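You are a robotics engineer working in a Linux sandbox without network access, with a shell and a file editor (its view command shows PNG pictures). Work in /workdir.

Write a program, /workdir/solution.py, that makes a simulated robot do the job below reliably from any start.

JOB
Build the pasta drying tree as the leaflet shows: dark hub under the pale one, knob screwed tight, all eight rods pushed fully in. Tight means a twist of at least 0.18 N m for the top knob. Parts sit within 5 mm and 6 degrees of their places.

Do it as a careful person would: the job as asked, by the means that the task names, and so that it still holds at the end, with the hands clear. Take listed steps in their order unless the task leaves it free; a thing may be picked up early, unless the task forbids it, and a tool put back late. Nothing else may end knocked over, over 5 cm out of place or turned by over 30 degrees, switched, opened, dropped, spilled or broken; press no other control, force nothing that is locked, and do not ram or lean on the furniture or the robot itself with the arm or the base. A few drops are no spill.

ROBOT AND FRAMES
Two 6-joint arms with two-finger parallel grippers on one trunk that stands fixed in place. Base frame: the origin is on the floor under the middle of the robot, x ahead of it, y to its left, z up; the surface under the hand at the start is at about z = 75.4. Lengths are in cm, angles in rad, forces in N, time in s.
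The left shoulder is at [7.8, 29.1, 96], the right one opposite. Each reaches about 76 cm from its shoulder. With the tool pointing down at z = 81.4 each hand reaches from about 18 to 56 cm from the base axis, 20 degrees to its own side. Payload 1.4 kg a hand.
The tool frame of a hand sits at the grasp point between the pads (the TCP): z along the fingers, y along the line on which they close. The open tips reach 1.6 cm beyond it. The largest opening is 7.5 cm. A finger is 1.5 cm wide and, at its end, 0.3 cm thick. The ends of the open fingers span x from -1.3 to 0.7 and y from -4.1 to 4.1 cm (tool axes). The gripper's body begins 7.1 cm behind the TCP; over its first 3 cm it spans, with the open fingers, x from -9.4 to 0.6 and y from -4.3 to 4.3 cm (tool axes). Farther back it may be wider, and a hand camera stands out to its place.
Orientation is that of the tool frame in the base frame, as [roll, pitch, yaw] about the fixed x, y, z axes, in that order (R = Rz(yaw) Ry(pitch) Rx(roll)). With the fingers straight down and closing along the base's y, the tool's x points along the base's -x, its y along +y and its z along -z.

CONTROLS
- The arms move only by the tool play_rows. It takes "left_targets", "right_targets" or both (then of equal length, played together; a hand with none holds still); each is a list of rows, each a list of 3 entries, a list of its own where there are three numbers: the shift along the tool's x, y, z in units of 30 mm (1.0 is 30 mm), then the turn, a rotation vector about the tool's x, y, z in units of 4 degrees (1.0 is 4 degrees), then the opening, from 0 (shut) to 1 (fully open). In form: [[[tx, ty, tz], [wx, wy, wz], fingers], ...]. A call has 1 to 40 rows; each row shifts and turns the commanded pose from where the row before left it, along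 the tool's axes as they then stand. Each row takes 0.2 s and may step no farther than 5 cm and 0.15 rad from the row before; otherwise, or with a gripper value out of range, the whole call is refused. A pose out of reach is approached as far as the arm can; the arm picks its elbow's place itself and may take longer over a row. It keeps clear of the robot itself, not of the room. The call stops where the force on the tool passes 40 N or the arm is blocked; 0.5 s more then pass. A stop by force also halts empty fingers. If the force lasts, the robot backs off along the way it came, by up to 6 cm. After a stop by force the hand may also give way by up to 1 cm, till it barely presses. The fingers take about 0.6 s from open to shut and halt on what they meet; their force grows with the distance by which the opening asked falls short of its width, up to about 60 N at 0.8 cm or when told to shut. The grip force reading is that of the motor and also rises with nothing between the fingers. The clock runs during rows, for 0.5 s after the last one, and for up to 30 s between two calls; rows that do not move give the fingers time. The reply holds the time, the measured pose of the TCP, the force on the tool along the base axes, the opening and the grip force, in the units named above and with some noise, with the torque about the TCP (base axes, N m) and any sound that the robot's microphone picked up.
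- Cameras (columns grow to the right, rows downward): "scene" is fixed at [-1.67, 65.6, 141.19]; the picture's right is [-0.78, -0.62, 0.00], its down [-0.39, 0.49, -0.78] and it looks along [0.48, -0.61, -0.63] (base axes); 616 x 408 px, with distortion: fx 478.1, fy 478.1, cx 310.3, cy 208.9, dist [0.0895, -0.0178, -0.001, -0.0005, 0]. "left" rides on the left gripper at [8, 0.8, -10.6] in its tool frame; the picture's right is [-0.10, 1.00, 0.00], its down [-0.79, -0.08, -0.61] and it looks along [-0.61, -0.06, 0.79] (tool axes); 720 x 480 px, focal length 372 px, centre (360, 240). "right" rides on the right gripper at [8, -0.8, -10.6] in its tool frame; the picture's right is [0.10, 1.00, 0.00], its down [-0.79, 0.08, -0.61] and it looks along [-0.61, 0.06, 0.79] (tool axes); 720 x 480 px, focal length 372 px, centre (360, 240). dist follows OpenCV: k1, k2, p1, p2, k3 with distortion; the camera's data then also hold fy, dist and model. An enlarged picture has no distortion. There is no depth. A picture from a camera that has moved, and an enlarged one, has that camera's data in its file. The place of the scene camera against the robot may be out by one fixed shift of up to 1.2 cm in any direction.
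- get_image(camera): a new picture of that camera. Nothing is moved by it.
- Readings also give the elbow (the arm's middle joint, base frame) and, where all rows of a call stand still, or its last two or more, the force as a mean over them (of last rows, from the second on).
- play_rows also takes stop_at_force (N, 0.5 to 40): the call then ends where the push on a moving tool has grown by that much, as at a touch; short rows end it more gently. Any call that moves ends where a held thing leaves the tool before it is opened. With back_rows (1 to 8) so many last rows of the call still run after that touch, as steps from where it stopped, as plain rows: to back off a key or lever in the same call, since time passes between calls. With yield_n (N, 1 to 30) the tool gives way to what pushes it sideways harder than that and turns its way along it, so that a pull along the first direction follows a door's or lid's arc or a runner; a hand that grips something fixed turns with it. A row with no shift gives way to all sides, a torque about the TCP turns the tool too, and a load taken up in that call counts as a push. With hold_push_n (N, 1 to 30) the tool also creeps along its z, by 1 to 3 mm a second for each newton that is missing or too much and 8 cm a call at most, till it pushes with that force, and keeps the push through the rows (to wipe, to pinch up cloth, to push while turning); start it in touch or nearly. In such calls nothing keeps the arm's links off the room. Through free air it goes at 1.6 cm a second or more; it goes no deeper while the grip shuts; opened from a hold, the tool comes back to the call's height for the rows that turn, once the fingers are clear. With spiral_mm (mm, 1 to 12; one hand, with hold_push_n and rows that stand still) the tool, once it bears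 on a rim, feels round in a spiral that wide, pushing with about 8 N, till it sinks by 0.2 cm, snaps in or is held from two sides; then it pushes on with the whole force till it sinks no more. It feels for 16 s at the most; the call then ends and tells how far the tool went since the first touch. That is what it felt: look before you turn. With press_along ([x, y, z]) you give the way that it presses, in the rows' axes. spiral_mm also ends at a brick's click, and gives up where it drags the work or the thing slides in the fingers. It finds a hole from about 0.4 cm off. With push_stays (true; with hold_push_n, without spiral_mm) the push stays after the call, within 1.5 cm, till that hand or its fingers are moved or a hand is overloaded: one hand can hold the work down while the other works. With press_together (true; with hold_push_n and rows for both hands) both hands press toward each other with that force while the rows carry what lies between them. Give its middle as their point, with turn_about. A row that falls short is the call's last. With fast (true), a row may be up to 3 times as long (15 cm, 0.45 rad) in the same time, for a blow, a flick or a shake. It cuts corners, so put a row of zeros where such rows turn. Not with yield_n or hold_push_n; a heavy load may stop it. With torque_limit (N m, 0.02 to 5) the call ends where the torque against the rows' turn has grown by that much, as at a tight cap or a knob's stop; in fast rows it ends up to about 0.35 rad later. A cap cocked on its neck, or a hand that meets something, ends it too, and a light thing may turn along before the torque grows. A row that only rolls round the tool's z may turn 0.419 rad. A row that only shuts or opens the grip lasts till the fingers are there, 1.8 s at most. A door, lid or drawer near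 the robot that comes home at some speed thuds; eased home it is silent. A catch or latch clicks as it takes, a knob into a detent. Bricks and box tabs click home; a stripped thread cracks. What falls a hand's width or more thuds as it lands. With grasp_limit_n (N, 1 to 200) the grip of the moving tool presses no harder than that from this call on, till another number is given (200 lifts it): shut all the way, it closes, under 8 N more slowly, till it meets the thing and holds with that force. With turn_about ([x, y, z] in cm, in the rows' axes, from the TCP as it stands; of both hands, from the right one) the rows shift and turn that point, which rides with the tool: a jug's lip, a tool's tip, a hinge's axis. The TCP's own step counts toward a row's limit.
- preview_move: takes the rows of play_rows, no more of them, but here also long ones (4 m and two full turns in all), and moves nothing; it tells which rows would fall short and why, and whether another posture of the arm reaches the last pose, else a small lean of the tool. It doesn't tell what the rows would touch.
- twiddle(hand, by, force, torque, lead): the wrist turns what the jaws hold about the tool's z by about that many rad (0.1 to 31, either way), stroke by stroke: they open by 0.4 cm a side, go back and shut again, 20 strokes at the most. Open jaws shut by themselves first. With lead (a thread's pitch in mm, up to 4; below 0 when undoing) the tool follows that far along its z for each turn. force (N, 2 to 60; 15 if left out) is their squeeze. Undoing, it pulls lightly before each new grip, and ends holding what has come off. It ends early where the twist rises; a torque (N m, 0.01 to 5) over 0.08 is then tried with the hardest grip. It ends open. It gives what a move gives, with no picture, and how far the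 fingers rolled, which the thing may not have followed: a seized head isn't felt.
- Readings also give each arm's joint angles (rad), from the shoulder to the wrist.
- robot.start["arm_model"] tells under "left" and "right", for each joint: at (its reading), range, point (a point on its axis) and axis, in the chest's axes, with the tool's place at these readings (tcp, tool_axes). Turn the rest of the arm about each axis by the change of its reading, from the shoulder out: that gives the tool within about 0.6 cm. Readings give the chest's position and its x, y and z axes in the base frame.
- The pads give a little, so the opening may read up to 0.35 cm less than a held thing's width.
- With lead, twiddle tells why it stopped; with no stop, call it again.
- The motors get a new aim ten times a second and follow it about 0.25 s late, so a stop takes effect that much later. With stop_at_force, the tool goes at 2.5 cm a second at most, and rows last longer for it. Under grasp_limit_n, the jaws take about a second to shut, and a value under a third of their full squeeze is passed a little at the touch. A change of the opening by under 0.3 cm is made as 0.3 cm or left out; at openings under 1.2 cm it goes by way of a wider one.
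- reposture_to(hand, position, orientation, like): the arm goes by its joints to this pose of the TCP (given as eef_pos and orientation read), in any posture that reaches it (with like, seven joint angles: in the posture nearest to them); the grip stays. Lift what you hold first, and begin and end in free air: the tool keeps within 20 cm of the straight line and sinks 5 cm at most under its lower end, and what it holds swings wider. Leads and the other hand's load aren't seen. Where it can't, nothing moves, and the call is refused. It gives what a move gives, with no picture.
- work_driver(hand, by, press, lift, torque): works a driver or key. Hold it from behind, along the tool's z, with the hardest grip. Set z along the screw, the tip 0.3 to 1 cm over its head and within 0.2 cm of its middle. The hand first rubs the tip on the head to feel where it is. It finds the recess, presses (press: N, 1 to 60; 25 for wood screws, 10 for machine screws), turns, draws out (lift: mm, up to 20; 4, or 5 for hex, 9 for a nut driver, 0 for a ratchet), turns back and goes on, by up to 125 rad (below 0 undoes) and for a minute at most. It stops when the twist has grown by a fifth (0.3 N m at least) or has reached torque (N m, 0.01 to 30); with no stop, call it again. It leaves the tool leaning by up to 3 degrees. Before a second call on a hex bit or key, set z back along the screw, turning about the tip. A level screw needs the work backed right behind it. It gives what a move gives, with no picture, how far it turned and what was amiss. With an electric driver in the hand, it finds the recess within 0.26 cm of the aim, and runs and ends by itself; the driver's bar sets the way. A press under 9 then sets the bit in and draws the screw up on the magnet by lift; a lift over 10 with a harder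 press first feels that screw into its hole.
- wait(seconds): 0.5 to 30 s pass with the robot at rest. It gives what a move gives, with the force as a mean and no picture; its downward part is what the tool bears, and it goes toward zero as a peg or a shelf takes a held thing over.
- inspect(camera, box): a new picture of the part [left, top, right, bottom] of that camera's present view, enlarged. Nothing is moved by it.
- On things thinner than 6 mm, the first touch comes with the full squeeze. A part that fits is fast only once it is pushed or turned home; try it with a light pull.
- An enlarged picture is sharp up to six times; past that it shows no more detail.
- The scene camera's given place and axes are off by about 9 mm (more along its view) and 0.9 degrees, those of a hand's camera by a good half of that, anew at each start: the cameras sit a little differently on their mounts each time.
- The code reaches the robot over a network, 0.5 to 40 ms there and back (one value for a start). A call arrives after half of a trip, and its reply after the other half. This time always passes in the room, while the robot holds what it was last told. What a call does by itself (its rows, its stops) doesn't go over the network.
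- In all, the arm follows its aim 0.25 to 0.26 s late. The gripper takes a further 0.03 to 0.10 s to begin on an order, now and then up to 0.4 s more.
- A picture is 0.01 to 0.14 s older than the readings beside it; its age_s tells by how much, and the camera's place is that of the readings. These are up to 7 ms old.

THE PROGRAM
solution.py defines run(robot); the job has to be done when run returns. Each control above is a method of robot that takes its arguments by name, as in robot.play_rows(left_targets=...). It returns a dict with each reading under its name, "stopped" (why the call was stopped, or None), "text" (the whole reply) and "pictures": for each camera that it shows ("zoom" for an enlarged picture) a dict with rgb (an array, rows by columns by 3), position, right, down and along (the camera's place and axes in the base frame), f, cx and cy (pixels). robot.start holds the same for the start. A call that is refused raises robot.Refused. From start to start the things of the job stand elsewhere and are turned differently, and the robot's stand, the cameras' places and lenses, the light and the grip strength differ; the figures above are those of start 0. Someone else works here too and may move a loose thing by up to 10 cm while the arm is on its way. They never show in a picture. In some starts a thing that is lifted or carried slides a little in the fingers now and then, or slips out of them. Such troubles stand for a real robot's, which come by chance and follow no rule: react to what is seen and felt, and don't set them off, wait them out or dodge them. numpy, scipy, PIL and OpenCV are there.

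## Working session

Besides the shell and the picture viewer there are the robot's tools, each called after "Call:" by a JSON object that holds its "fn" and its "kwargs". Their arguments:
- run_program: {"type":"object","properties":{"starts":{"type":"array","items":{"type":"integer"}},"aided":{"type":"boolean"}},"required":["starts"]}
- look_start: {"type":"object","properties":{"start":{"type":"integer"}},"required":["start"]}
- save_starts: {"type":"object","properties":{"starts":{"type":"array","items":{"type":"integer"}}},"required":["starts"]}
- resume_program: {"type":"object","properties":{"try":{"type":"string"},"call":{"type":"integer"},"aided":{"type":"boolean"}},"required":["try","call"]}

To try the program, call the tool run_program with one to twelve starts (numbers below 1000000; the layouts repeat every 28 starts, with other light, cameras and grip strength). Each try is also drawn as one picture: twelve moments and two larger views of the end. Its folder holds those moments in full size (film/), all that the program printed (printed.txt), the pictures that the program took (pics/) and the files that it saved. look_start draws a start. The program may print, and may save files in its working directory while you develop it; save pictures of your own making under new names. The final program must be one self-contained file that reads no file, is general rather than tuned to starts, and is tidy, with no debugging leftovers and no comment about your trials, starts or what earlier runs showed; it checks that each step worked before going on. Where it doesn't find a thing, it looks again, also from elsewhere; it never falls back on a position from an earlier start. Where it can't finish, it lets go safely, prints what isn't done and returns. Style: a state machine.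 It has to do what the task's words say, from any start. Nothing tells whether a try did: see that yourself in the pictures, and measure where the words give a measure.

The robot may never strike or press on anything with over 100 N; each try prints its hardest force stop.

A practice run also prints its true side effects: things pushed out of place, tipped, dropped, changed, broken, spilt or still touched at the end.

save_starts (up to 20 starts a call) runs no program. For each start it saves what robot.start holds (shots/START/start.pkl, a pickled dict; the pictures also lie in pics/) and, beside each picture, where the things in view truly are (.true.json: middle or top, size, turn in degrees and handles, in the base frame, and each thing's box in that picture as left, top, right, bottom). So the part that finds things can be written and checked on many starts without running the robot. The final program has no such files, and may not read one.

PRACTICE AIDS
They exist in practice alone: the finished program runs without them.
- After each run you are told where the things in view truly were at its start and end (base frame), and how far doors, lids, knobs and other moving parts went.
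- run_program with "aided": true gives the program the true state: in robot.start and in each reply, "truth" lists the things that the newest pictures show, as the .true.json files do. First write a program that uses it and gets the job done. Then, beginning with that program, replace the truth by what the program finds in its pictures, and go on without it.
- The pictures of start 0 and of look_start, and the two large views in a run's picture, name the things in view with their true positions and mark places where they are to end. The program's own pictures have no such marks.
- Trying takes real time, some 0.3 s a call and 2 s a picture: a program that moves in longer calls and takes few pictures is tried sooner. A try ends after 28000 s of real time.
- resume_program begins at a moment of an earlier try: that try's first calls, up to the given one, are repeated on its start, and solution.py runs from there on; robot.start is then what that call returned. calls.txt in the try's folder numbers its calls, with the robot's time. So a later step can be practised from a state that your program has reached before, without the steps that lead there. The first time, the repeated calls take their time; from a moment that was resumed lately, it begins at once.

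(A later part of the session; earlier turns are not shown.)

```bash
cd /workdir; cat src/c_belief.py src/d_vision.py
```

```text
# ---------------------------------------------------------------- what is believed about where things are


class Belief:
    """One Gaussian over the errors of both arms' readings and of every thing's pose."""

    def __init__(self):
        self.x, self.cov, self.rng = np.zeros(0), np.zeros((0, 0)), np.random.default_rng(1)

    def enrol(self, sigmas):
        slot = slice(len(self.x), len(self.x) + len(sigmas))
        self.x = np.r_[self.x, np.zeros(len(sigmas))]
        self.cov = block_diag(self.cov, np.diag(np.square(sigmas)))
        return slot

    def fade(self, slot, keep, sigmas):
        """Keeps that share of what is known about the slot and adds fresh doubt."""
        self.x[slot] *= keep
        self.cov[slot] *= keep
        self.cov[:, slot] *= keep
        self.cov[slot, slot] += np.diag(np.square(sigmas))


class Frame:
    """An uncertain pose that rides on its parent frame."""

    def __init__(self, belief, name, shape=None):
        self.belief, self.name, self.shape = belief, name, shape
        self.slot = belief.enrol(np.zeros(6))
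        self.parent = self.anchor = None

    def put(self, parent, local, cm, degrees):
        self.parent, self.anchor = parent, local
        self.belief.fade(self.slot, 0.0, spread(cm, degrees))

    def loosen(self, cm, degrees, pivot=None):
        """Allows for a move of about that size: along the frame's own axes, or the parent's about a pivot there."""
        C = np.eye(6) if pivot is None else carry(shift(*pivot * -1) @ self.local)
        self.belief.cov[self.slot, self.slot] += C * spread(cm, degrees) ** 2 @ C.T

    @property
    def known(self):
        return self.anchor is not None

    @property
    def local(self):
        return nudge(self.anchor, self.belief.x[self.slot])

    @property
    def T(self):
        return self.local if self.parent is None else self.parent.T @ self.local

    def slope(self):
        """The frame's nudge for a change of each of the belief's numbers."""
        J = np.zeros((6, len(self.belief.x))) if self.parent is None else carry(self.local) @ self.parent.slope()
        J[:, self.slot] += np.eye(6)
        return J


class Part(Frame):
    """A part, and its place (seat) on another part (host), which it enters by `depth` against its own z axis."""

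    def __init__(self, belief, name, kind):
        super().__init__(belief, name, kind.shape)
        self.kind, self.fitted, self.host, self.seat, self.depth = kind, False, None, None, 0.0

    def assign(self, host, seat, depth):
        self.host, self.seat, self.depth = host, seat, depth

    @property
    def error(self):
        """The nudge from the seat to where the part is."""
        return offset(self.host.T @ self.seat, self.T)

    @property
    def place(self):
        """The part's middle in its parent's frame."""
        return apply(self.local, self.kind.middle)

    @property
    def tip(self):
        return apply(self.T, self.kind.tip)

    def doubt(self):
        """How unsure the tip's place against the host is."""
        J = carry(shift(*self.kind.tip)) @ (self.slope() - carry(inv(self.host.T) @ self.T) @ self.host.slope())
        return math.sqrt(np.trace(J[:3] @ self.belief.cov @ J[:3].T))

    def hand_over(self, parent, cm, degrees):
        """Lets the part ride on another frame from where it is now."""
        self.put(parent, inv(parent.T) @ self.T, cm, degrees * self.kind.turns)

    def rename_axes(self, spin):
        """Turns the frame by one of the part's symmetries."""
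        C, self.anchor = carry(spin), self.local @ spin
        self.belief.x[self.slot] = 0
        self.belief.cov[self.slot] = C @ self.belief.cov[self.slot]
        self.belief.cov[:, self.slot] = self.belief.cov[:, self.slot] @ C.T


class Hand:
    """The true pose of a hand: the joints' readings, corrected for their errors as the cameras show them."""

    MIDDLE = np.array([0.0, 0.6, 1.5, 0.6, 1.57, 0.0])
    DRIFT = np.array([0.2, 0.25, 0.3, 0.35, 0.35, 0.35]) * DEG
    PLAY = 0.2 * DEG
    KILOGRAMS = np.array([[1.0], [0.8], [0.4], [0.7]]) * (np.arange(6) < np.array([[2], [3], [5], [6]]))

    def __init__(self, belief, side, q):
        self.belief, self.side, self.q = belief, side, q
        self.gap, self.slack = OPENING, np.zeros(6)
        zeros, gains = np.array([1.5, 2.5, 3, 3, 3, 4]) * DEG, np.full(6, 0.006)
        sag, play = np.array([0, 0.08, 0.12, 0.4, 0.4, 0.4]) * DEG, np.array([0.15, 0.05, 0.05, 0.05, 0.1, 0.1]) * DEG
        self.joints = belief.enrol(np.r_[zeros, gains, sag, play, self.DRIFT])
        self.ends = belief.enrol(np.r_[spread(0.4, 0.3), spread(0.15, 0.4)])
        self.foot = shift(6.0, -30.0 * SIDE[side], 96.0)

    def turn_to(self, q):
        travel = q - self.q
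        self.q, self.slack = q, np.clip(self.slack - travel / self.PLAY, -1, 1)
        keep = math.exp(-norm(travel) / 3 - (norm(travel) / 0.8) ** 2 - 0.001)
        self.belief.fade(slice(self.joints.stop - 6, self.joints.stop), keep, self.DRIFT * math.sqrt(1 - keep ** 2))

    def loosen(self, cm, degrees):
        """Allows for a passing error of the hand's pose of about that size."""
        J, slot = jacobian(self.side, self.q), slice(self.joints.stop - 6, self.joints.stop)
        back = np.linalg.solve(J.T @ (J / spread(cm, degrees)[:, None] ** 2) + np.eye(6) / (2 * DEG) ** 2, np.eye(6))
        self.belief.cov[slot, slot] += back

    def error_terms(self, q):
        """For each joint: its zero, its gain, the weight that it bears, its play and its drift."""
        T, points, axes = chain(self.side, q)
        arms = np.array([points[2], points[3], points[4], apply(T, (-4.4, 0, -9))])[:, None] - points
        load = 0.098 * (self.KILOGRAMS * (arms[..., 0] * axes[:, 1] - arms[..., 1] * axes[:, 0])).sum(0)
        return np.array([np.ones(6), q - self.MIDDLE, load, self.slack, np.ones(6)])

    def true_angles(self, q):
        return q + (self.error_terms(q) * self.belief.x[self.joints].reshape(5, 6)).sum(0)

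    def end_errors(self):
        """How the arm's foot and its tool are off."""
        ends = self.belief.x[self.ends]
        return nudge(self.foot, ends[:6]) @ inv(self.foot), nudge(np.eye(4), ends[6:])

    def at(self, q):
        foot, tool = self.end_errors()
        return foot @ fk(self.side, self.true_angles(q)) @ tool

    def posture(self, T, room=0.0):
        """The readings at which the hand truly is at T, if it gets there with that much leeway."""
        foot, tool = self.end_errors()
        q = wanted = ik(self.side, inv(foot) @ T @ inv(tool))
        if wanted is None or leeway(wanted) < room - 0.15:
            return None
        for _ in range(2):
            q = q + wanted - self.true_angles(q)
        return q if leeway(q) >= room else None

    @property
    def T(self):
        return self.at(self.q)

    @property
    def shape(self):
        return hand_shape(round(self.gap, 1))

    def slope(self):
        J = np.zeros((6, len(self.belief.x)))
        true = self.true_angles(self.q)
        J[:, self.joints] = np.tile(jacobian(self.side, true), 5) * self.error_terms(self.q).ravel()
        J[:, self.ends] = np.hstack([carry(inv(self.foot) @ fk(self.side, true)), np.eye(6)])
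        return J


# ---------------------------------------------------------------- fitting the shapes' edges to pictures

SHAPE_DOUBT = spread(0.025, 0.15)
DEPTH_DOUBT = 0.003


def given_pose(picture):
    u, _, v = np.linalg.svd(np.c_[picture["right"], picture["down"], picture["along"]])
    return pose(u @ v, picture["position"])


class View:
    """A picture from a camera that is fixed at `mount` in a frame; `balls` may stand in its way."""

    def __init__(self, picture, frame, mount, balls=()):
        self.frame, self.mount, self.balls = frame, mount, np.reshape(balls, (-1, 4))
        self.rgb, self.f = picture["rgb"], picture["f"]
        self.centre = np.array([picture["cx"], picture["cy"]]) - 0.5
        self.size = np.array(self.rgb.shape[1::-1])
        if "dist" in picture:
            K = np.array([[self.f, 0, self.centre[0]], [0, self.f, self.centre[1]], [0, 0, 1]])
            self.rgb = cv2.undistort(self.rgb, K, np.array(picture["dist"]))

    def tone(self):
        """Brightness, warmth and greenness, on a log scale."""
        mix = np.array([[1, 1, 1], [2.5, 0, -2.5], [-1.5, 3, -1.5]], np.float32) / 3
        return cv2.GaussianBlur(np.log(self.rgb.astype(np.float32) + 25.0) @ mix.T, (0, 0), 0.8)

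    @property
    def T(self):
        return self.frame.T @ self.mount

    def pixels(self, P):
        """Where points in the camera's axes fall in the picture."""
        return self.centre + self.f * P[..., :2] / np.maximum(P[..., 2:], 0.5)

    def shows(self, P):
        uv = self.pixels(P)
        return (P[..., 2] > 1) & (uv > 5).all(-1) & (uv < self.size - 6).all(-1)

    def may_show(self, thing):
        P = apply(inv(self.T) @ thing.T, np.vstack([thing.shape.corners, thing.shape.points[:1]]))
        uv = self.pixels(P)
        return P[:, 2].max() > 1 and (uv.max(0) > -100).all() and (uv.min(0) < self.size + 100).all()

    def tones(self, points):
        uv = self.pixels(apply(inv(self.T), points)).round().astype(int).clip(0, self.size - 1)
        return self.tone[uv[:, 1], uv[:, 0]]

    def sees(self, points, things):
        seen = self.shows(apply(inv(self.T), points))
        seen[seen] = ~self.blocked(points[seen], things)
        return seen

    def blocked(self, points, things):
        """Which of these points (base frame) the things, the camera's own hand or the balls hide."""
        eye, hidden = self.T[:3, 3], np.zeros(len(points), bool)
        for thing in [self.frame] * (self.frame.shape is not None) + list(things):
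            into = inv(thing.T)
            margin = 0.12 if thing is self.frame else -0.02
            hidden |= thing.shape.hides(apply(into, eye), apply(into, points), margin)
        rays, centres = points - eye, self.balls[:, :3] - eye
        lengths, along = np.square(rays).sum(1)[:, None], rays @ centres.T
        t = np.clip(along / lengths, 0, 1)
        return hidden | (np.square(centres).sum(1) - 2 * t * along + t * t * lengths < self.balls[:, 3] ** 2).any(1)

    def outline(self, shapes, things, gap=7.0):
        """For each (shape, pose): its edge points in sight (own frame), their pixels and their normals."""
        into, found = inv(self.T), []
        for shape, T in shapes:
            M = into @ T
            eye = inv(M)[:3, 3]
            points, tangents = shape.edges(eye, gap / self.f)
            keep = self.shows(apply(M, points)) & ~shape.hides(eye, points, -0.02)
            found.append((M, points[keep], tangents[keep], apply(T, points[keep])))
        hidden = self.blocked(np.vstack([np.zeros((0, 3))] + [f[3] for f in found]), things)
        out = []
        for (M, points, tangents, _), gone in zip(found, np.split(hidden, np.cumsum([len(f[1]) for f in found], dtype=int))):
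            P, t = apply(M, points[~gone]), tangents[~gone] @ M[:3, :3].T
            along = t[:, :2] * P[:, 2:] - P[:, :2] * t[:, 2:]
            out.append((points[~gone], self.pixels(P), along[:, ::-1] * (1, -1) / (norm(along)[:, None] + 1e-9)))
        return out

    def slopes(self, uv, normals, reach):
        """How steeply the picture changes across each sample, at each offset within reach."""
        across, total = np.arange(-reach - 2, reach + 3)[None, :, None] * normals[:, None], 0
        for s in (-3.0, -1.5, 0.0, 1.5, 3.0):
            cells = ((uv + s * normals[:, ::-1] * (1, -1))[:, None] + across).astype(np.float32)
            total = total + cv2.remap(self.tone, cells, None, cv2.INTER_CUBIC, borderMode=cv2.BORDER_REPLICATE)
        return norm(total[:, 2:] - total[:, :-2]) / 10

    def grain(self):
        uv = grid(0.05, 1, 0.05, 1, 0.07) * self.size
        return np.median(self.slopes(uv, np.tile([1.0, 0.0], (len(uv), 1)), 3))

    def peaks(self, uv, normals, reach):
        """Offsets of the picture's edges across each sample, and a weight for each (zero where there is none)."""
        g = self.slopes(uv, normals, reach)
        a, b, c = g[:, :-2], g[:, 1:-1], g[:, 2:]
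        top = (b >= a) & (b > c)
        where = np.arange(-reach, reach + 1) + top * 0.5 * (a - c) / np.minimum(a - 2 * b + c, -1e-9)
        floor = 0.002 + 2.3 * self.grain + 0.17 * g.max(1, keepdims=True)
        return where, top * b ** 4 / (b ** 4 + floor ** 4)

    def shrunk(self, f):
        """The same view at no more than that focal length."""
        k = min(1.0, f / self.f)
        rgb = cv2.resize(self.rgb, None, fx=k, fy=k, interpolation=cv2.INTER_AREA)
        cx, cy = k * (self.centre + 0.5)
        return View(dict(rgb=rgb, f=k * self.f, cx=cx, cy=cy), self.frame, self.mount, self.balls)

    def response(self):
        """For twelve directions, how clearly an edge runs across that direction, at half size."""
        small = cv2.resize(self.tone, None, fx=0.5, fy=0.5, interpolation=cv2.INTER_AREA)
        gx, gy = [cv2.Sobel(small, cv2.CV_32F, *d, scale=0.125) for d in ((1, 0), (0, 1))]
        xx, xy, yy = (gx * gx).sum(2), (gx * gy).sum(2), (gy * gy).sum(2)
        maps = []
        for a in np.arange(12) * 15 * DEG:
            across = math.cos(a) ** 2 * xx + math.sin(2 * a) * xy + math.sin(a) ** 2 * yy
            e = np.maximum(3 * across - 2 * (xx + yy), 0) / (xx + yy + 0.02 ** 2)
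            maps.append(cv2.GaussianBlur(e, (0, 0), 1.0) - 0.7 * cv2.GaussianBlur(e, (0, 0), 5.0))
        return np.pad(maps, ((0, 0), (1, 1), (1, 1)))

    def match(self, uv, normals, shifts):
        """How well an outline lies on the picture's edges when it is moved by each of the shifts."""
        bins = np.round(np.arctan2(normals[:, 1], normals[:, 0]) / (15 * DEG)).astype(int) % 12
        cells = np.round(uv / 2 + 0.75).astype(int) + np.round(shifts[:, None] / 2).astype(int)
        rows, columns = self.response.shape[1:]
        return self.response[bins, cells[..., 1].clip(0, rows - 1), cells[..., 0].clip(0, columns - 1)].sum(1)

    def relative(self, thing):
        """The thing's pose in the camera's axes, and its nudge there for a change of the belief."""
        M = inv(self.T) @ thing.T
        return M, thing.slope() - carry(self.mount @ M) @ self.frame.slope()


class Fit:
    """A tentative change of the belief that lays the things' edges on those of a picture."""

    def __init__(self, belief, view, things, others=()):
        self.belief, self.view = belief, view
        self.things, self.others = [[t for t in some if view.may_show(t)] for some in (things, others)]
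        self.prior = belief.x.copy()
        self.found, self.sought, self.cost, self.gain = {}, {}, 0.0, None

    def share(self, thing):
        return self.found.get(thing, 0.0) / max(self.sought.get(thing, 0), 1)

    @property
    def overall(self):
        return sum(self.found.values()) / max(sum(self.sought.values()), 1)

    @property
    def clean(self):
        return self.overall > 0.8 and all(self.share(t) > 0.7 for t, count in self.sought.items() if count > 25)

    def outlines(self, things):
        return self.view.outline([(t.shape, t.T) for t in things], self.things + self.others)

    def evidence(self, thing, samples, blur):
        """Normal equations for the thing's nudge against the camera, no surer than the shapes are."""
        (points, uv, normals, where, weight), view = samples, self.view
        M, A = view.relative(thing)
        P = apply(M, points)
        scale = view.f / P[:, 2:]
        miss = where - ((view.pixels(P) - uv) * normals).sum(1)[:, None]
        width = np.hypot(blur, 0.02 * scale)
        w = weight * np.exp(-0.5 * (miss / width) ** 2)
        w /= (w.sum(1, keepdims=True) + 0.25) * (1.5 * width) ** 2
        self.found[thing] = (weight * (np.abs(miss) < np.hypot(1.2, 0.04 * scale))).max(1).sum()
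        self.sought[thing] = len(points)
        pull = scale * np.c_[normals, -(normals * P[:, :2]).sum(1) / P[:, 2]] @ M[:3, :3]
        middle = points.mean(0)
        J = np.c_[pull, cross(points - middle, pull)]
        H, g = (J * w.sum(1, keepdims=True)).T @ J, J.T @ (w * miss).sum(1)
        depth = DEPTH_DOUBT * np.r_[P.mean(0) @ M[:3, :3], 0, 0, 0]
        soften = np.linalg.inv(np.eye(6) + H @ (np.diag(SHAPE_DOUBT ** 2) + np.outer(depth, depth)))
        return carry(shift(*middle)) @ A, soften @ H, soften @ g

    def refine(self, blurs):
        """Returns the support: edges found, less those missed and the surprise of the change."""
        belief = self.belief
        for blur in blurs:
            self.found, self.sought, self.gain = {}, {}, None
            sets = [(thing, (points, uv, normals, *self.view.peaks(uv, normals, int(2.5 * blur + 3))))
                    for thing, (points, uv, normals) in zip(self.things, self.outlines(self.things)) if len(points) > 3]
            for _ in range(3 if sets else 0):
                A, H, g = zip(*[self.evidence(thing, samples, blur) for thing, samples in sets])
                A, H, g = np.vstack(A), block_diag(*H), np.concatenate(g)
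                spill = belief.cov @ A.T
                weigh = np.linalg.inv(np.eye(len(g)) + H @ A @ spill)
                pull = weigh @ (g + H @ A @ (belief.x - self.prior))
                belief.x = self.prior + spill @ pull
                self.cost, self.gain = pull @ A @ spill @ pull, (spill, weigh @ H)
        return sum(self.found.values()) - 0.25 * sum(self.sought.values()) - 0.5 * self.cost

    def drift(self, thing, point):
        """How a point of a thing slides and rolls in the picture with the belief, and where it is there."""
        M, A = self.view.relative(thing)
        A, P, R = carry(shift(*point)) @ A, apply(M, point), M[:3, :3]
        slide = self.view.f / P[2] * np.c_[np.eye(2), -P[:2] / P[2]] @ R @ A[:3]
        return np.vstack([slide, unit(P) @ R @ A[3:]]), self.view.pixels(P)

    def guesses(self, movers, count):
        """Beliefs under which the movers, slid and rolled across the picture, lie well on its edges."""
        belief, view, out = self.belief, self.view, []
        outlines = self.outlines(movers)
        lead, (points, _, _) = max(zip(movers, outlines), key=lambda pair: len(pair[1][0]))
        uv, normals = [np.vstack([o[k] for o in outlines]) for k in (1, 2)]
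        if len(points) < 6:
            return out
        uv, normals = uv[::1 + len(uv) // 250], normals[::1 + len(uv) // 250]
        J, pivot = self.drift(lead, points.mean(0))
        S = J @ belief.cov @ J.T + np.diag([4.0, 4.0, 1e-5])
        reach = np.minimum(3 * np.sqrt(np.diag(S)), (130, 130, 0.3))
        axes = [np.arange(-(r // 2), r // 2 + 1) * 2 for r in reach[:2]]
        shifts = np.stack(np.meshgrid(*axes), -1).reshape(-1, 2)
        step = 5.0 / norm(uv - pivot).mean()
        for roll in np.arange(-(reach[2] // step), reach[2] // step + 1) * step:
            R = rz(roll)[:2, :2]
            tries = level(shifts, roll)
            score = view.match(pivot + (uv - pivot) @ R.T, normals @ R.T, shifts)
            score = (score - 0.15 * (tries @ np.linalg.inv(S) * tries).sum(1)).reshape(len(axes[1]), -1)
            tops = np.flatnonzero(score >= cv2.dilate(score, np.ones((5, 5))))
            out += [(score.flat[i], tries[i]) for i in tops[np.argsort(-score.flat[tops])[:count]]]
        out.sort(key=lambda guess: -guess[0])
        apart = [d for score, d in out[:count] if score > 0.5 * out[0][0] and (norm(d[:2]) > 5 or d[2])]
        return [belief.x + belief.cov @ J.T @ np.linalg.solve(S, d) for d in apart]

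    def slips(self, thing):
        """Beliefs under which a slender thing lies farther along its own axis, which its flanks do not show."""
        cov, k = self.belief.cov, thing.slot.start + 2
        reach = round(3 * math.sqrt(cov[k, k]) / 0.4) if thing.shape.slender else 0
        return [self.belief.x + cov[k] / cov[k, k] * 0.4 * i for i in range(-reach, reach + 1) if i]

    def shakes(self, movers, count):
        """Beliefs drawn at random under which the movers keep their place in the picture."""
        belief, points = self.belief, [apply(t.T, o[0]) for t, o in zip(movers, self.outlines(movers))]
        lead = max(zip(movers, points), key=lambda pair: len(pair[1]))[0]
        if sum(map(len, points)) < 6:
            return []
        J, _ = self.drift(lead, apply(inv(lead.T), np.vstack(points).mean(0)))
        values, vectors = np.linalg.eigh(belief.cov)
        draws = belief.rng.normal(size=(count, len(values))) * np.sqrt(values.clip(0)) @ vectors.T
        undo = np.linalg.solve(J @ belief.cov @ J.T + np.diag([25.0, 25.0, 1e-4]), J @ belief.cov)
        return list(belief.x + draws - draws @ J.T @ undo)

    def search(self, *groups, count=3, rounds=0):
        """Refines from the best first guesses for each group of things in turn, and anew while much is missed."""
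        def best_of(starts, blurs):
            results = []
            for self.belief.x in starts:
                results.append((self.refine(blurs), self.belief.x))
            self.belief.x = max(results, key=lambda result: result[0])[1]

        best = (-np.inf, None)
        for k in range(1 + rounds):
            for movers in groups:
                best_of([self.belief.x] + self.guesses(movers, count) + self.shakes(movers, 5 * (k > 0)), (6, 3.5, 2))
                if len(movers) == 1 and self.slips(movers[0]):
                    best_of([self.belief.x] + self.slips(movers[0]), (2, 2))
            best = max(best, (self.refine((2, 1.2, 1)), self.belief.x), key=lambda result: result[0])
            self.belief.x = best[1]
            if self.clean:
                break
        return self.refine((1,))

    def undo(self):
        self.belief.x = self.prior.copy()

    def anew(self):
        self.undo()
        return Fit(self.belief, self.view, self.things)

    def commit(self):
        if self.gain is not None:
            spill, weigh = self.gain
            cov = self.belief.cov - spill @ weigh @ spill.T
            self.belief.cov = (cov + cov.T) / 2


def true_mount(side, picture):
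    """Where the camera really sits on the hand, from the outline of the open fingers."""
    belief = Belief()
    camera, fingers = Frame(belief, "camera"), Frame(belief, "fingers", open_fingers_shape())
    camera.put(None, camera_mount(side), 0.5, 0.3)
    fingers.put(None, np.eye(4), 0, 0)
    fit, results = Fit(belief, View(picture, camera, np.eye(4)), [fingers]), []
    for depth in (-0.7, 0.0, 0.7):
        belief.x = fit.prior + depth * (np.arange(12) == 2)
        results.append((fit.search([fingers]), camera.T))
    return max(results, key=lambda result: result[0])[1]
```

```bash
cd /workdir; cat src/e_plan.py src/f_arm.py
```

```text
# ---------------------------------------------------------------- keeping clear

LEVERS = np.array([45.0, 45.0, 35.0, 24.0, 19.0, 12.0])


def placed(T, balls):
    return np.c_[apply(T, balls[:, :3]), balls[:, 3]]


class Room:
    """The bulk of some (shape, pose) pairs and of some balls."""

    def __init__(self, shapes, balls=()):
        blocks = [(inv(T @ place)[:3], size) for shape, T in shapes for place, size in shape.blocks]
        self.into, self.sizes = np.reshape([b[0] for b in blocks], (-1, 3, 4)), np.reshape([b[1] for b in blocks], (-1, 4))
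        self.balls = np.reshape(balls, (-1, 4))

    def clearance(self, balls):
        P = np.abs(self.into[:, :, :3] @ balls[:, :3].T + self.into[:, :, 3:]) - self.sizes[:, :3, None]
        flat = np.hypot(np.maximum(P[:, 0], 0), np.maximum(P[:, 1], 0)) + np.minimum(P[:, :2].max(1), 0)
        flat -= self.sizes[:, 3:]
        apart = np.hypot(np.maximum(flat, 0), np.maximum(P[:, 2], 0)) + np.minimum(np.maximum(flat, P[:, 2]), 0)
        least = (apart - balls[:, 3]).min(initial=np.inf)
        if len(self.balls):
            a, b = balls[:, :3], self.balls[:, :3]
            apart = np.sqrt(np.abs(np.square(a).sum(1)[:, None] + np.square(b).sum(1) - 2 * a @ b.T))
            least = min(least, (apart - balls[:, 3:] - self.balls[:, 3]).min())
        return least


PEDESTAL = Room([(pedestal_shape(), np.eye(4))])


def own_room(side, q):
    """How far the hand is from the robot's own body."""
    return PEDESTAL.clearance(placed(fk(side, q), hand_balls(OPENING)[30:]))


def travel(a, b):
    return norm((a - b) * LEVERS)


def route(start, goal, rest, clearance, margin, rng):
    """Postures from start to goal between which the clearance keeps the margin, or None."""
    ends = [(q, clearance(q) - 0.15) for q in (start, goal)]

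    def spare(q):
        if leeway(q) < min(0.03, leeway(start), leeway(goal)) - 0.001:
            return -1.0
        return clearance(q) - min([margin] + [c + 0.12 * travel(q, end) for end, c in ends])

    def passable(a, b):
        t, length = 0.0, travel(a, b)
        while t < length:
            room = spare(a + (b - a) * t / length)
            if room < 0:
                return False
            t += max(0.8, 0.6 * room)
        return True

    nodes, checked = [start, goal], {}
    for attempt in range(10):
        points = np.array(nodes)
        costs = travel(points[:, None], points) + 3.0
        while True:
            for (i, j), fine in checked.items():
                costs[i, j] = costs[j, i] = costs[i, j] if fine else np.inf
            distances, before = dijkstra(costs, indices=1, return_predecessors=True)
            if np.isinf(distances[0]):
                break
            path = [0]
            while path[-1] != 1:
                path.append(before[path[-1]])
            for i, j in zip(path, path[1:]):
                if (i, j) not in checked:
                    checked[i, j] = passable(nodes[i], nodes[j])
                if not checked[i, j]:
                    break
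            else:
                return [nodes[i] for i in path]
        for _ in range(24):
            q = rng.dirichlet((0.5, 0.5, 0.3)) @ (start, goal, rest) + rng.normal(size=6) * (4 + 1.5 * attempt) / LEVERS
            if spare(q) > 0.3:
                nodes.append(q)
    return None


# ---------------------------------------------------------------- driving the arms

FRICTION = np.array([0.17, 0.33, 0.25, 0.25, 0.27, 0.2]) * DEG
STIFFNESS = np.array([8000.0, 8000.0, 8000.0, 1000.0, 1000.0, 1000.0])
WIGGLE = (1.5, 1.5, -1.3, -1.3, 0.0)
TREMBLE = (*np.repeat([-2.7, 2.2, -1.8, 1.45, -1.15, 0.85, -0.6], 2), 0.0)


class Trouble(Exception):
    """A step did not work."""


def read_posture(reply, side):
    """The joint angles, sharpened by the finer reading of the tool's pose."""
    q = np.delete(reply[side + "_joint angles"], 2)
    T = pose(Rotation.from_euler("xyz", reply[side + "_orientation"]).as_matrix(), reply[side + "_eef_pos"])
    trust = np.array([0.04, 0.04, 0.04, 0.8, 0.8, 0.8])
    J = jacobian(side, q) * trust[:, None]
    return q + np.linalg.solve(J.T @ J + np.eye(6), J.T @ (trust * offset(fk(side, q), T)))


class Arm(Hand):
    """One arm: what it was last told, how far friction makes its joints trail that, and what it holds."""

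    def __init__(self, rig, side):
        super().__init__(rig.belief, side, read_posture(rig.reply, side))
        self.rig, self.aimed, self.opening, self.held = rig, self.q.copy(), 1.0, None
        self.bias = np.zeros(6)
        self.mount = true_mount(side, rig.reply["pictures"][side])
        self.rest = ik(side, pose(aim(0, 25), (27, -31 * SIDE[side], 101)))

    def reading(self, name):
        return np.array(self.rig.reply[f"{self.side}_{name}"])

    def balls(self, q, gap=None):
        hand = hand_balls(round(self.gap if gap is None else gap, 1))
        return np.vstack([placed(self.at(q), hand), arm_balls(self.side, q)])

    def bulk(self, q):
        load = [placed(self.at(q) @ self.held.local, self.held.shape.balls)] if self.held else []
        return np.vstack([self.balls(q)] + load)

    def clearance(self, room, q):
        return min(room.clearance(self.bulk(q)), own_room(self.side, q) + 1.0)

    def rows(self, commands):
        rows = []
        for q in commands:
            d = offset(fk(self.side, self.aimed), fk(self.side, q))
            rows.append([(d[:3] / 3).tolist(), (d[3:] / (4 * DEG)).tolist(), self.opening])
            self.aimed = q
        return rows

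    def relax(self, done=False):
        """Commands the arm to be where it is, unless the robot has done so by itself."""
        T, self.aimed = fk(self.side, self.q), self.q.copy()
        if done:
            return
        self.rig.call("reposture_to", hand=self.side, position=T[:3, 3].tolist(), like=np.insert(self.q, 2, 0).tolist(),
                      orientation=Rotation.from_matrix(T[:3, :3]).as_euler("xyz").tolist())

    def play(self, commands, **options):
        self.rig.play({self: commands}, **options)

    def strain(self, q, force, point, torque=np.zeros(3)):
        """How far the soft joints have to be commanded beyond q to exert a force at a point and a torque (N cm)."""
        _, points, axes = chain(self.side, self.true_angles(q))
        return (cross(axes, point - apply(self.end_errors()[0], points)) @ force + axes @ torque) / STIFFNESS

    def command(self, q):
        """What holds the arm and its load at q."""
        if self.held is None:
            return q + self.bias
        return q + self.bias + self.strain(q, self.held.kind.weight * UP, apply(self.at(q) @ self.held.local, self.held.kind.middle))

    def led(self, postures):
        """Commands that lead each moving joint by as much as it will trail."""
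        lead, last, commands = np.clip(self.aimed - self.command(self.q), -FRICTION, FRICTION), self.q, []
        for q in postures:
            moves = np.abs(q - last) > 0.1 * DEG
            lead, last = np.where(moves, np.sign(q - last) * FRICTION, lead), np.where(moves, q, last)
            commands.append(self.command(last) + lead)
        return commands

    def shaken(self, command, pattern):
        """A tremble about a command that frees the joints from friction and hardly moves the TCP."""
        J = jacobian(self.side, command)[:3]
        swing = min((FRICTION * (1, *signs) for signs in itertools.product((1, -1), repeat=5)), key=lambda d: norm(J @ d))
        return [command + k * swing for k in pattern]

    def paced(self, corners):
        """Rows along straight lines between postures, slow at both ends."""
        rows = [corners[0]]
        for a, b in zip(corners, corners[1:]):
            t, length = 0.0, travel(a, b)
            while t < length:
                speed = np.abs(jacobian(self.side, rows[-1]) @ (b - a) / length)
                step = min(3.6 / norm(speed[:3]), 0.115 / (norm(speed[3:]) + 1e-9), 6.0)
                t = min(length, t + min(step, 1.5 + 0.6 * t, 0.7 + 0.5 * (length - t)))
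                rows.append(a + (b - a) * t / length)
        return rows[1:] or corners[-1:]

    def postures(self, poses):
        postures = [self.posture(T) for T in poses]
        if any(q is None for q in postures):
            raise Trouble(f"a place is out of the {self.side} arm's reach")
        return postures

    def slide(self, T, step=1.2):
        """Goes to T in a straight line."""
        self.play(self.led(self.postures(between(self.T, T, step))))

    def settle(self, T, point=(0, 0, 0), within=0.15):
        """Comes to rest at T, till that point of the tool's frame is so near its place."""
        for _ in range(3):
            *way, q = self.postures(between(self.T, T))
            self.play([self.command(p) for p in way] + self.shaken(self.command(q), TREMBLE))
            if norm(offset(self.T, T)[:3]) > 0.9:
                raise Trouble(f"something is in the {self.side} hand's way")
            self.bias = self.bias + 0.6 * (q - self.q)
            if norm(apply(self.T, point) - apply(T, point)) < within:
                break

    def go(self, goal, margin=2.0):
        """Goes to a posture by a way that keeps clear of everything."""
        room = self.rig.room(self)
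        corners = route(self.q, goal, self.rest, lambda q: self.clearance(room, q), margin, self.rig.rng)
        if corners is None:
            raise Trouble(f"no clear way for the {self.side} arm")
        self.bias = self.bias * math.exp(-travel(self.q, goal) / 20)
        self.play(self.led(self.paced(corners)))

    def open_to(self, gap):
        self.opening = min(1.0, gap / OPENING)
        self.play([self.aimed])

    def shut(self, newtons=200):
        self.opening = 0.0
        self.play([self.aimed], grasp_limit_n=newtons)


class Rig:
    """The robot with its cameras, and the things that it knows of."""

    def __init__(self, robot):
        self.robot, self.reply, self.belief = robot, robot.start, Belief()
        self.rng = self.belief.rng
        self.arms = [Arm(self, side) for side in SIDE]
        self.left, self.right = self.arms
        self.tripod = Frame(self.belief, "scene camera")
        self.tripod.put(None, given_pose(robot.start["pictures"]["scene"]), 1.0, 0.7)
        self.surroundings = surroundings_shape()
        self.board = Frame(self.belief, "board", board_shape())
        self.base, self.post = Part(self.belief, "base", BASE), Part(self.belief, "post", POST)
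        self.hubs = [Part(self.belief, "dark hub", DARK_HUB), Part(self.belief, "pale hub", PALE_HUB)]
        self.knob = Part(self.belief, "knob", KNOB)
        self.rods = [Part(self.belief, f"rod {k + 1}", ROD) for k in range(8)]
        self.parts = [self.base, self.post, *self.hubs, self.knob, *self.rods]

    @property
    def things(self):
        return [t for t in (self.board, *self.parts) if t.known]

    def other(self, arm):
        return self.left if arm is self.right else self.right

    def call(self, control, **arguments):
        try:
            self.reply = getattr(self.robot, control)(**arguments)
        except self.robot.Refused as refusal:
            raise Trouble(f"the robot refused: {refusal}")
        for arm in self.arms:
            arm.turn_to(read_posture(self.reply, arm.side))
            arm.gap = float(arm.reading("finger_gap"))

    def play(self, commands, **options):
        """Plays each arm's list of commanded postures, one a row."""
        for i in range(0, max(map(len, commands.values())), 40):
            rows = {arm.side + "_targets": arm.rows(postures[i:i + 40]) for arm, postures in commands.items()}
            self.call("play_rows", **rows, **options)
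            why = self.reply["stopped"] or ("out of reach" in self.reply["text"] and "a place was out of reach")
            if why:
                for arm in commands:
                    arm.relax("commanded pose is now the measured one" in self.reply["text"])
                raise Trouble(f"a move was cut short: {why}")

    def clutter(self, but):
        return Room([(t.shape, t.T) for t in self.things if t is not but])

    def room(self, arm, but=(), alone=False, busy=()):
        """What the arm has to keep clear of: the other arm too, unless `alone`, and that at its `busy` postures."""
        other = self.other(arm)
        shapes = [(t.shape, t.T) for t in self.things if t is not arm.held and t not in but]
        balls = [] if alone else np.vstack([other.balls(other.q)] + [other.balls(q, OPENING) for q in busy])
        return Room(shapes + [(self.surroundings, self.board.T)] if shapes else [], balls)

    def view(self, arm, picture=None, around=()):
        """A picture from an arm's camera or (None) the scene's, enlarged around some points if given."""
        name = arm.side if arm else "scene"
        frame, mount = (arm, arm.mount) if arm else (self.tripod, np.eye(4))
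        if len(around):
            first = self.robot.start["pictures"][name]
            P, size = apply(inv(frame.T @ mount), around), np.array(first["rgb"].shape[1::-1])
            uv = ((first["cx"], first["cy"]) + first["f"] * P[:, :2] / np.maximum(P[:, 2:], 1)).clip(0, size)
            half = size * np.clip(((np.ptp(uv, axis=0) + 30) / size).max(), 0.25, 1) / 2
            middle = ((uv.min(0) + uv.max(0)) / 2).clip(half, size - half)
            picture = self.robot.inspect(camera=name, box=[*map(float, middle - half), *map(float, middle + half)])
            picture = picture["pictures"]["zoom"]
        elif picture is None:
            picture = self.robot.get_image(camera=name)["pictures"][name]
        return View(picture, frame, mount, np.vstack([a.balls(a.q) for a in self.arms if a is not arm]))
```

```bash
cd /workdir; cat src/g_look.py src/h_grip.py
```

```text
# ---------------------------------------------------------------- finding things

BOARD_TONE, TONE_DOUBT = np.array([4.8, -0.17, 0.04]), np.array([0.3, 0.11, 0.035])
SEEN, MISSED = 0.55, 0.4
WHOLE_TABLE = (-24, 28, -50, 50)
LOOKOUTS = [(x, y, 0.0) for x in (-6, 16) for y in (-38, -22, -7, 7, 22, 38)]


class Scout(Rig):
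    """Keeps the belief true by looking."""

    def rough_boards(self, views):
        """Likely poses of the board, best first: where the pictures are blue, with wood all round."""
        points, blue, out = level(grid(0, 128, -64, 64, 1.0), BOARD_Z), np.zeros(128 * 128, np.float32), []
        for view in views:
            warmth = view.tones(points)[:, 1]
            blue += view.sees(points, []) * (1.0 * (warmth < -0.06) - (warmth > 0.15))
        for yaw in np.arange(-90, 90, 3) * DEG:
            beyond = (np.abs(grid(-46, 47, -46, 47, 1.0) @ rz(yaw)[:2, :2]) - (16, 38)).max(1).reshape(93, 93)
            pattern = np.select([beyond < -6, beyond < 0, beyond < 4], [0.3, 1.0, -1.5]).astype(np.float32)
            score = cv2.filter2D(blue.reshape(128, 128), -1, pattern, borderType=cv2.BORDER_CONSTANT)
            tops = np.flatnonzero(score >= cv2.dilate(score, np.ones((9, 9))))
            out += [(score.flat[i], pose(rz(yaw), points[i])) for i in tops if score.flat[i] > 0.5 * score.max() > 0]
        return [T for _, T in sorted(out, key=lambda pair: -pair[0])]

    def fit_board(self, views, guess):
        """Fits the board, with the rods on their racks and the post in its stand. Returns how many views agree."""
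        self.board.put(None, guess, (2.5, 2.5, 0.4), (0.05, 0.05, 3))
        self.post.put(self.board, STAND, 0.05, 0.5)
        for rod, notch in zip(self.rods, NOTCHES):
            rod.put(self.board, notch, (0.02, 0.04, 0.3), 0.15 * rod.kind.turns)
        fitted = []
        for view in views + views:
            if view not in fitted:
                fit = Fit(self.belief, view, self.things)
                fit.search(fit.things, count=5, rounds=3 * bool(fitted))
                if sum(fit.found.values()) > 120 and fit.overall > 0.75:
                    fit.commit()
                    fitted.append(view)
                else:
                    fit.undo()
        return len(fitted)

    def find_board(self, views):
        x, cov = self.belief.x, self.belief.cov
        for guess in self.rough_boards(views)[:6]:
            self.belief.x, self.belief.cov = x.copy(), cov.copy()
            if self.fit_board(views, guess) == len(views):
                return True
        self.belief.x, self.belief.cov = x, cov
        for thing in self.things:
            thing.anchor = None
        return False

    def examine(self, view, *targets):
        """Fits a picture; what it plainly does not show as believed is left out. Returns the targets seen."""
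        fit = Fit(self.belief, view, self.things)
        groups = [[t] for t in targets if t in fit.things]
        support = fit.search(*groups or [fit.things])
        if fit.sought and not fit.clean:
            x, cov, wider = self.belief.x, self.belief.cov.copy(), fit.anew()
            view.frame.loosen(0.5, 0.6)
            if wider.search(fit.things, *groups, rounds=1) > support + 3 + 0.04 * sum(fit.sought.values()):
                fit = wider
            else:
                self.belief.x, self.belief.cov = x, cov
        shares = {t: fit.share(t) for t in fit.things if fit.sought.get(t, 0) >= 10}
        doubted = [t for t, share in shares.items() if share < MISSED]
        if doubted:
            fit.things, fit.others = [t for t in fit.things if t not in doubted], doubted
            fit.refine((2, 1.2, 1))
        if fit.gain is None or fit.cost > 150:
            fit.undo()
            return []
        fit.commit()
        return [t for t in targets if shares.get(t, 0) > SEEN]

    def likeness(self, view, part, points):
        """How much the picture has the part's colour at these points; the board serves as the measure."""
        if part.kind.colour is None:
            return np.ones(len(points))
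        samples = apply(self.board.T, level(grid(-14, 15, -36, 37, 2.0), 0.05))
        samples = samples[view.sees(samples, self.things)]
        measure = np.median(view.tones(samples), axis=0) if len(samples) > 20 else BOARD_TONE
        return np.exp(-0.5 * np.square((view.tones(points) - measure - part.kind.colour) / TONE_DOUBT).sum(1))

    def ground(self, xy):
        """The height of what lies under these places, in the board's frame."""
        z = np.where((np.abs(xy) < (16, 38)).all(1), 0.0, -BOARD_THICK)
        return np.where(norm(xy - self.base.local[:2, 3]) < 8.8, 2.6, z) if self.base.known else z

    def set_down(self, part, local):
        """Believes the part to be about there: flat on the ground, unless it may lean on something."""
        part.put(self.board, local, 0.02, 0.1)
        raised = placed(part.T, part.shape.balls) + (0, 0, 1.0, 0.4)
        flat = np.ptp(self.ground(apply(local, part.shape.corners)[:, :2])) == 0 and self.clutter(part).clearance(raised) > 0.3
        if flat or part is self.base:
            part.loosen((0.5, 0.5, 0.03), (0.3, 0.3, 10), part.place)
        else:
            part.loosen(0.5, 12, part.place)

    def candidates(self, view, part, area):
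        """Poses on the board or the table at which the part would look much like the picture, best first."""
        xy, board, into, out = grid(*area, 0.35), self.board.T, inv(view.T), []
        ground = self.ground(xy)
        for height, rests in itertools.groupby(part.kind.rests, lambda R: np.ptp(part.shape.corners @ R[2]).round(1) / 2):
            rests, places = list(rests), level(xy, ground + height)
            like = self.likeness(view, part, apply(board, places + (0, 0, 0.5 * height)))
            keep = np.flatnonzero(like > 0.2)
            keep = keep[view.sees(apply(board, places[keep] + (0, 0, height)), self.things)]
            tiles = np.floor((xy[keep] - area[::2]) / 3) @ (1000, 1)
            for tile in np.unique(tiles):
                cells = keep[tiles == tile]
                uv = view.pixels(apply(into @ board, places[cells]))
                centre = norm(uv - uv.mean(0)).argmin()
                poses = [pose(R, places[cells[centre]] - R @ part.kind.middle) for R in rests]
                outlines = view.outline([(part.shape, board @ T) for T in poses], self.things, 5.0)
                for R, (_, at, normals) in zip(rests, outlines):
                    if len(at) > 9:
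                        score = view.match(at, normals, uv - uv[centre]) / (len(at) + 10) + 0.15 * like[cells]
                        out.append((score.max(), pose(R, places[cells[score.argmax()]] - R @ part.kind.middle)))
        return [T for _, T in sorted(out, key=lambda pair: -pair[0])]

    def spot(self, view, part, area=WHOLE_TABLE, not_at=(), bar=SEEN):
        """Seeks a part whose place is not known in an area (x, x, y, y) of the board's frame."""
        part.anchor, tried, best = None, [], (bar, None)
        others, room = self.things, self.clutter(part)
        middle = apply(self.board.T, (np.mean(area[:2]), np.mean(area[2:]), 0))
        coarse = view if area is WHOLE_TABLE else view.shrunk(13 * norm(middle - view.T[:3, 3]))
        for T in self.candidates(coarse, part, area):
            place = apply(T, part.kind.middle)
            near = [R for p, R in tried if norm(place - p) < 2]
            if len(tried) > 19:
                break
            if len(near) > 11 or sum(R[2] @ T[2, :3] > 0.9 for R in near) > 3 or any(norm(place - p) < 2 for p in not_at):
                continue
            self.set_down(part, T)
            if room.clearance(placed(part.T, part.shape.balls)) < -1.0:
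                continue
            tried.append((place, T[:3, :3]))
            rough, fit = Fit(self.belief, coarse, [part], others), Fit(self.belief, view, [part], others)
            rough.refine((4, 2.5, 1.5))
            fit.refine((2, 1.2, 1))
            merit = fit.found.get(part, 0) / (fit.sought.get(part, 0) + 5) - 0.005 * fit.cost
            balls = placed(part.T, part.shape.balls)
            if merit > best[0] and room.clearance(balls) > -0.6 and self.likeness(view, part, balls[:, :3]).mean() > 0.15:
                best = (merit, part.local)
            fit.undo()
        part.anchor = None
        if best[1] is not None:
            self.set_down(part, best[1])
            self.examine(view, part)
        return part.known

    def look(self, arm, *targets, around=None):
        """Examines a picture that is enlarged around these points, or else around the targets."""
        if around is None:
            around = [corner for t in targets for corner in apply(t.T, 1.2 * t.shape.corners)]
        return self.examine(self.view(arm, around=around), *targets)

    def vantage(self, arm, points, distance, dip=50, but=(), busy=(), across=np.zeros(3)):
        """A posture from which the arm's camera sees these points well, looking down by about `dip` degrees."""
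        middle, room, now, options = points.mean(0), self.room(arm, busy=busy), arm.q, []
        ahead = math.atan2(*(middle - arm.foot[:3, 3])[1::-1]) / DEG
        ray = np.array([0.0, -math.sin(17 * DEG), math.cos(17 * DEG)])
        for turn, more, farther, roll in itertools.product(range(-75, 76, 15), range(-30, 31, 10), (0, 4, 9), (0, -35, 35)):
            R = rz((ahead + turn) * DEG) @ ry((dip + more + 90) * DEG) @ rz((90 + roll) * DEG) @ rx(-17 * DEG)
            T = pose(R, middle - R @ ray * (distance + farther)) @ inv(arm.mount)
            cost = (turn / 60) ** 2 + (more / 20) ** 2 + farther / 6 + abs(roll) / 60 + 4 * (R @ ray @ across) ** 2
            if all(norm(T[:3, 3] - tried) > 7 for tried in but):
                options.append((cost, T))
        best, things, other = (np.inf, None), self.things, self.other(arm)
        for cost, T in sorted(options, key=lambda option: option[0]):
            q = arm.posture(T, 0.06) if cost < best[0] else None
            if q is not None and arm.clearance(room, q) > 2.0:
                arm.q = q
                view = View(self.robot.start["pictures"][arm.side], arm, arm.mount, other.balls(other.q))
                toward = points + 0.1 * (view.T[:3, 3] - points)
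                best = min(best, (cost + 8 * (1 - view.sees(toward, things).mean()), q), key=lambda pair: pair[0])
                arm.q = now
        if best[1] is None:
            raise Trouble(f"the {arm.side} camera has no place to look from")
        return best[1]

    def watch(self, points, distance, dip, but=()):
        """Brings the camera that is best placed for it to look at these points; returns its arm."""
        for arm in sorted(self.arms, key=lambda a: norm(points.mean(0) - a.foot[:3, 3])):
            try:
                self.make_way(arm, level(points, 8.0))
                arm.go(self.vantage(arm, points, distance, dip, but))
                return arm
            except Trouble:
                continue
        raise Trouble("no camera has a place to look from")

    def make_way(self, arm, balls):
        """Sends the other arm to rest if it is idle and near these balls."""
        other = self.other(arm)
        if other.opening > 0 and travel(other.q, other.rest) > 3 and Room([], other.balls(other.q)).clearance(balls) < 5:
            other.go(other.rest)

    def confirm(self, part):
        """Finds a loose part anew from nearby, which also shows how it is turned."""
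        x, y, _ = part.place
        middle = apply(part.T, COLLAR_TOP * UP if part is self.base else part.kind.middle)
        points = apply(part.T, part.shape.balls[:, :3]) if part.shape.slender else middle + box(-2, 2, -2, 2, -1, 1)
        arm = self.watch(points, 30 if part is self.post else 21, 60)
        self.look(arm)
        around = np.vstack([points, middle + box(-4, 4, -4, 4, -2, 2)])
        return self.spot(self.view(arm, around=around), part, (x - 3, x + 3, y - 3, y + 3))

    def seek(self, part):
        """Searches for a loose part, from the places nearest to where it was last."""
        last = apply(inv(self.board.T) @ part.T, part.kind.middle) if part.known else np.zeros(3)
        part.anchor, wrong = None, []
        for place in [*self.arms, None, *sorted(LOOKOUTS, key=lambda p: norm(p - last))]:
            try:
                eye = self.watch(apply(self.board.T, place + box(-5, 5, -5, 5, 0, 1)), 30, 65) if type(place) is tuple else place
                view = self.view(eye)
                self.examine(view)
                if self.spot(view, part, not_at=wrong, bar=0.5):
                    guess = part.place
                    if self.confirm(part):
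                        return
                    wrong.append(guess)
            except Trouble:
                part.anchor = None
        raise Trouble(f"the {part.name} is nowhere to be seen")


# ---------------------------------------------------------------- choosing grips, taking and releasing

STANDOFF, JAW_ROOM, HOVER = 4.5, 1.9, 3.0


def cheapest(options, whole_cost):
    """The best (cost, result) of some (least cost, option) pairs; a whole cost is worked out only where it matters."""
    best = (np.inf, None)
    for least, option in sorted(options, key=lambda pair: pair[0]):
        if least >= best[0]:
            break
        best = min(best, whole_cost(least, option), key=lambda pair: pair[0])
    return best


def cramp(q):
    return 0.08 / (leeway(q) + 0.02)


def jaw_gap(part):
    return min(OPENING, part.kind.width + JAW_ROOM)


def ease(arm, room, poses, gap):
    """What it costs the hand to be at these poses: infinite where it does not get there or touches something."""
    cost = 0.0
    for T in poses:
        q = arm.posture(T, 0.04)
        if q is None:
            return np.inf
        balls = arm.balls(q, gap)
        balls[:, 3] += np.minimum(0.05 * norm(balls[:, :3] - T[:3, 3]), 0.8)
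        clear = min(room.clearance(balls), own_room(arm.side, q))
        if clear < 0.05:
            return np.inf
        cost = max(cost, cramp(q) + 0.1 / (min(clear, 1.0) + 0.1))
    return cost


class Station:
    """A pose at which a part is taken or left, the way out of it, and what each grip costs there."""

    def __init__(self, rig, part, T, lift, resting=True):
        self.part, self.T, self.lift, self.resting = part, T, lift, resting
        self.room, self.known = rig.room(rig.left, but=[part], alone=True), {}

    def spins(self, arm, grip):
        """(least cost, spin) for the part's symmetries under which the arm reaches the grip."""
        key = arm, grip.tobytes()
            self.known[key] = []
            for spin, tool in zip(self.part.kind.spins, self.T @ self.part.kind.spins @ grip):
                slant = 5 * tool[2, 1] ** 2 * self.resting
                q = arm.posture(tool, 0.04) if tool[2, 2] < 0.5 and slant < 1.5 else None
                if q is not None:
                    self.known[key].append((slant + cramp(q), (spin, slant)))

    def least(self, arm, grip):
        return min((cost for cost, _ in self.spins(arm, grip)), default=np.inf)

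    def best(self, arm, grip):
        def whole_cost(_, option):
            spin, slant = option
            tool = self.T @ spin @ grip
            poses = [tool, moved(tool, self.lift), tool @ shift(z=-STANDOFF)]
            return slant + ease(arm, self.room, poses, jaw_gap(self.part)), spin
        key = grip.tobytes(), arm
            self.known[key] = cheapest(self.spins(arm, grip), whole_cost)


def link(holds, *stations):
    """The best (cost, (arm, grip)) of some (cost, arm, grip) holds that serves at all these stations."""
    def total(cost, arm, grip, price):
        for station in stations:
            cost += price(station, arm, grip) if cost < np.inf else 0.0
        return cost

    options = [(total(*hold, Station.least), hold) for hold in holds]
    return cheapest(options, lambda _, hold: (total(*hold, lambda s, a, g: s.best(a, g)[0]), hold[1:]))


class Handler(Scout):
    """Takes parts and lets them go."""

    def holds(self, part):
        return [(cost, arm, grip) for arm in self.arms for cost, grip in part.kind.grips]

    def source(self, part):
        return Station(self, part, part.T, UP * (6.0 if part is self.post else 2.0))

    def target(self, part):
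        seat = part.host.T @ part.seat
        return Station(self, part, seat, seat[:3, 2] * (part.depth + HOVER), resting=False)

    def stopovers(self, part):
        """Free places on the board at which the part could lie, in no order."""
        room = self.clutter(part)
        for _ in range(1500):
            R = part.kind.rests[self.rng.integers(len(part.kind.rests))]
            place = (*self.rng.uniform((-12, -33), (12, 33)), np.ptp(part.shape.corners @ R[2]) / 2)
            local = pose(R, place - R @ part.kind.middle)
            balls = placed(local, part.shape.balls)
            wide = placed(self.board.T, level(level(balls[:, :2], 2.6), 2.5))
            if (np.abs(balls[:, :2]) < (14, 36)).all() and room.clearance(wide) > 0:
                yield Station(self, part, self.board.T @ local, 2.0 * UP)

    def detour(self, part, holds, source=None):
        """The best (cost, ((arm, grip), stopover)) for getting a part to its seat with one change of grip."""
        target, best = self.target(part), (np.inf, None)
        sources = [source] if source else []
        first = [hold for hold in holds if all(s.best(*hold[1:])[0] < np.inf for s in sources)]
        second = [hold for hold in self.holds(part) if target.best(*hold[1:])[0] < np.inf]
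        for count, stopover in enumerate(self.stopovers(part)):
            if best[0] < 1.5 + count / 40:
                break
            cost, hold = link(first, stopover, *sources)
            if cost < best[0]:
                cost += link(second, stopover, target)[0]
                best = min(best, (cost, (hold, stopover)), key=lambda pair: pair[0])
        return best

    def bring(self, arm, T):
        """Moves a hand to a pose, with the other arm out of the way."""
        q = arm.postures([T])[0]
        self.make_way(arm, arm.bulk(q))
        arm.go(q)

    def grip_holds(self, arm, part):
        return abs(arm.gap - part.kind.width + 0.1) < 0.35

    def take(self, arm, part, grip):
        """Grips the part where the camera shows it, and lifts it. Returns False if it is not there."""
        arm.open_to(jaw_gap(part))
        self.bring(arm, part.T @ grip @ shift(z=-STANDOFF))
        part.loosen((0.3, 0.3, 0.03), (0.3, 0.3, 2), part.place)
        if not self.look(arm, part, around=[]):
            return False
        arm.settle(part.T @ grip, within=0.3)
        arm.shut()
        if not self.grip_holds(arm, part):
            raise Trouble(f"the fingers missed the {part.name}")
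        lift, arm.held = self.source(part).lift, part
        part.hand_over(arm, 0.15, 1.5)
        arm.slide(moved(arm.T, lift), 0.8)
        return True

    def check_grip(self, arm, *others):
        """Finds the held part anew, as it may have slid or turned between the fingers."""
        part = arm.held
        part.loosen((0.9, 0.03, 0.9), (0.5, 5.0, 0.5), np.zeros(3))
        if not self.grip_holds(arm, part) or part not in self.look(arm, part, *others, around=[]):
            raise Trouble(f"the {part.name} is not seen in the hand")

    def release(self, arm, parent, cm, degrees):
        """Opens the hand and draws it back."""
        part, arm.held = arm.held, None
        part.hand_over(parent, cm, degrees)
        arm.play([arm.command(arm.q)])
        arm.open_to(jaw_gap(part))
        arm.slide(arm.T @ shift(z=-STANDOFF))

    def lay_down(self, arm, stopover):
        part = arm.held
        part.rename_axes(inv(stopover.best(arm, inv(part.local))[1]))
        self.bring(arm, moved(stopover.T, stopover.lift) @ inv(part.local))
        self.check_grip(arm)
        arm.settle(moved(stopover.T, 0.4 * UP) @ inv(part.local), within=0.3)
        arm.slide(moved(stopover.T, -0.25 * UP) @ inv(part.local), 0.3)
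        self.release(arm, self.board, 0.3, 3)
```

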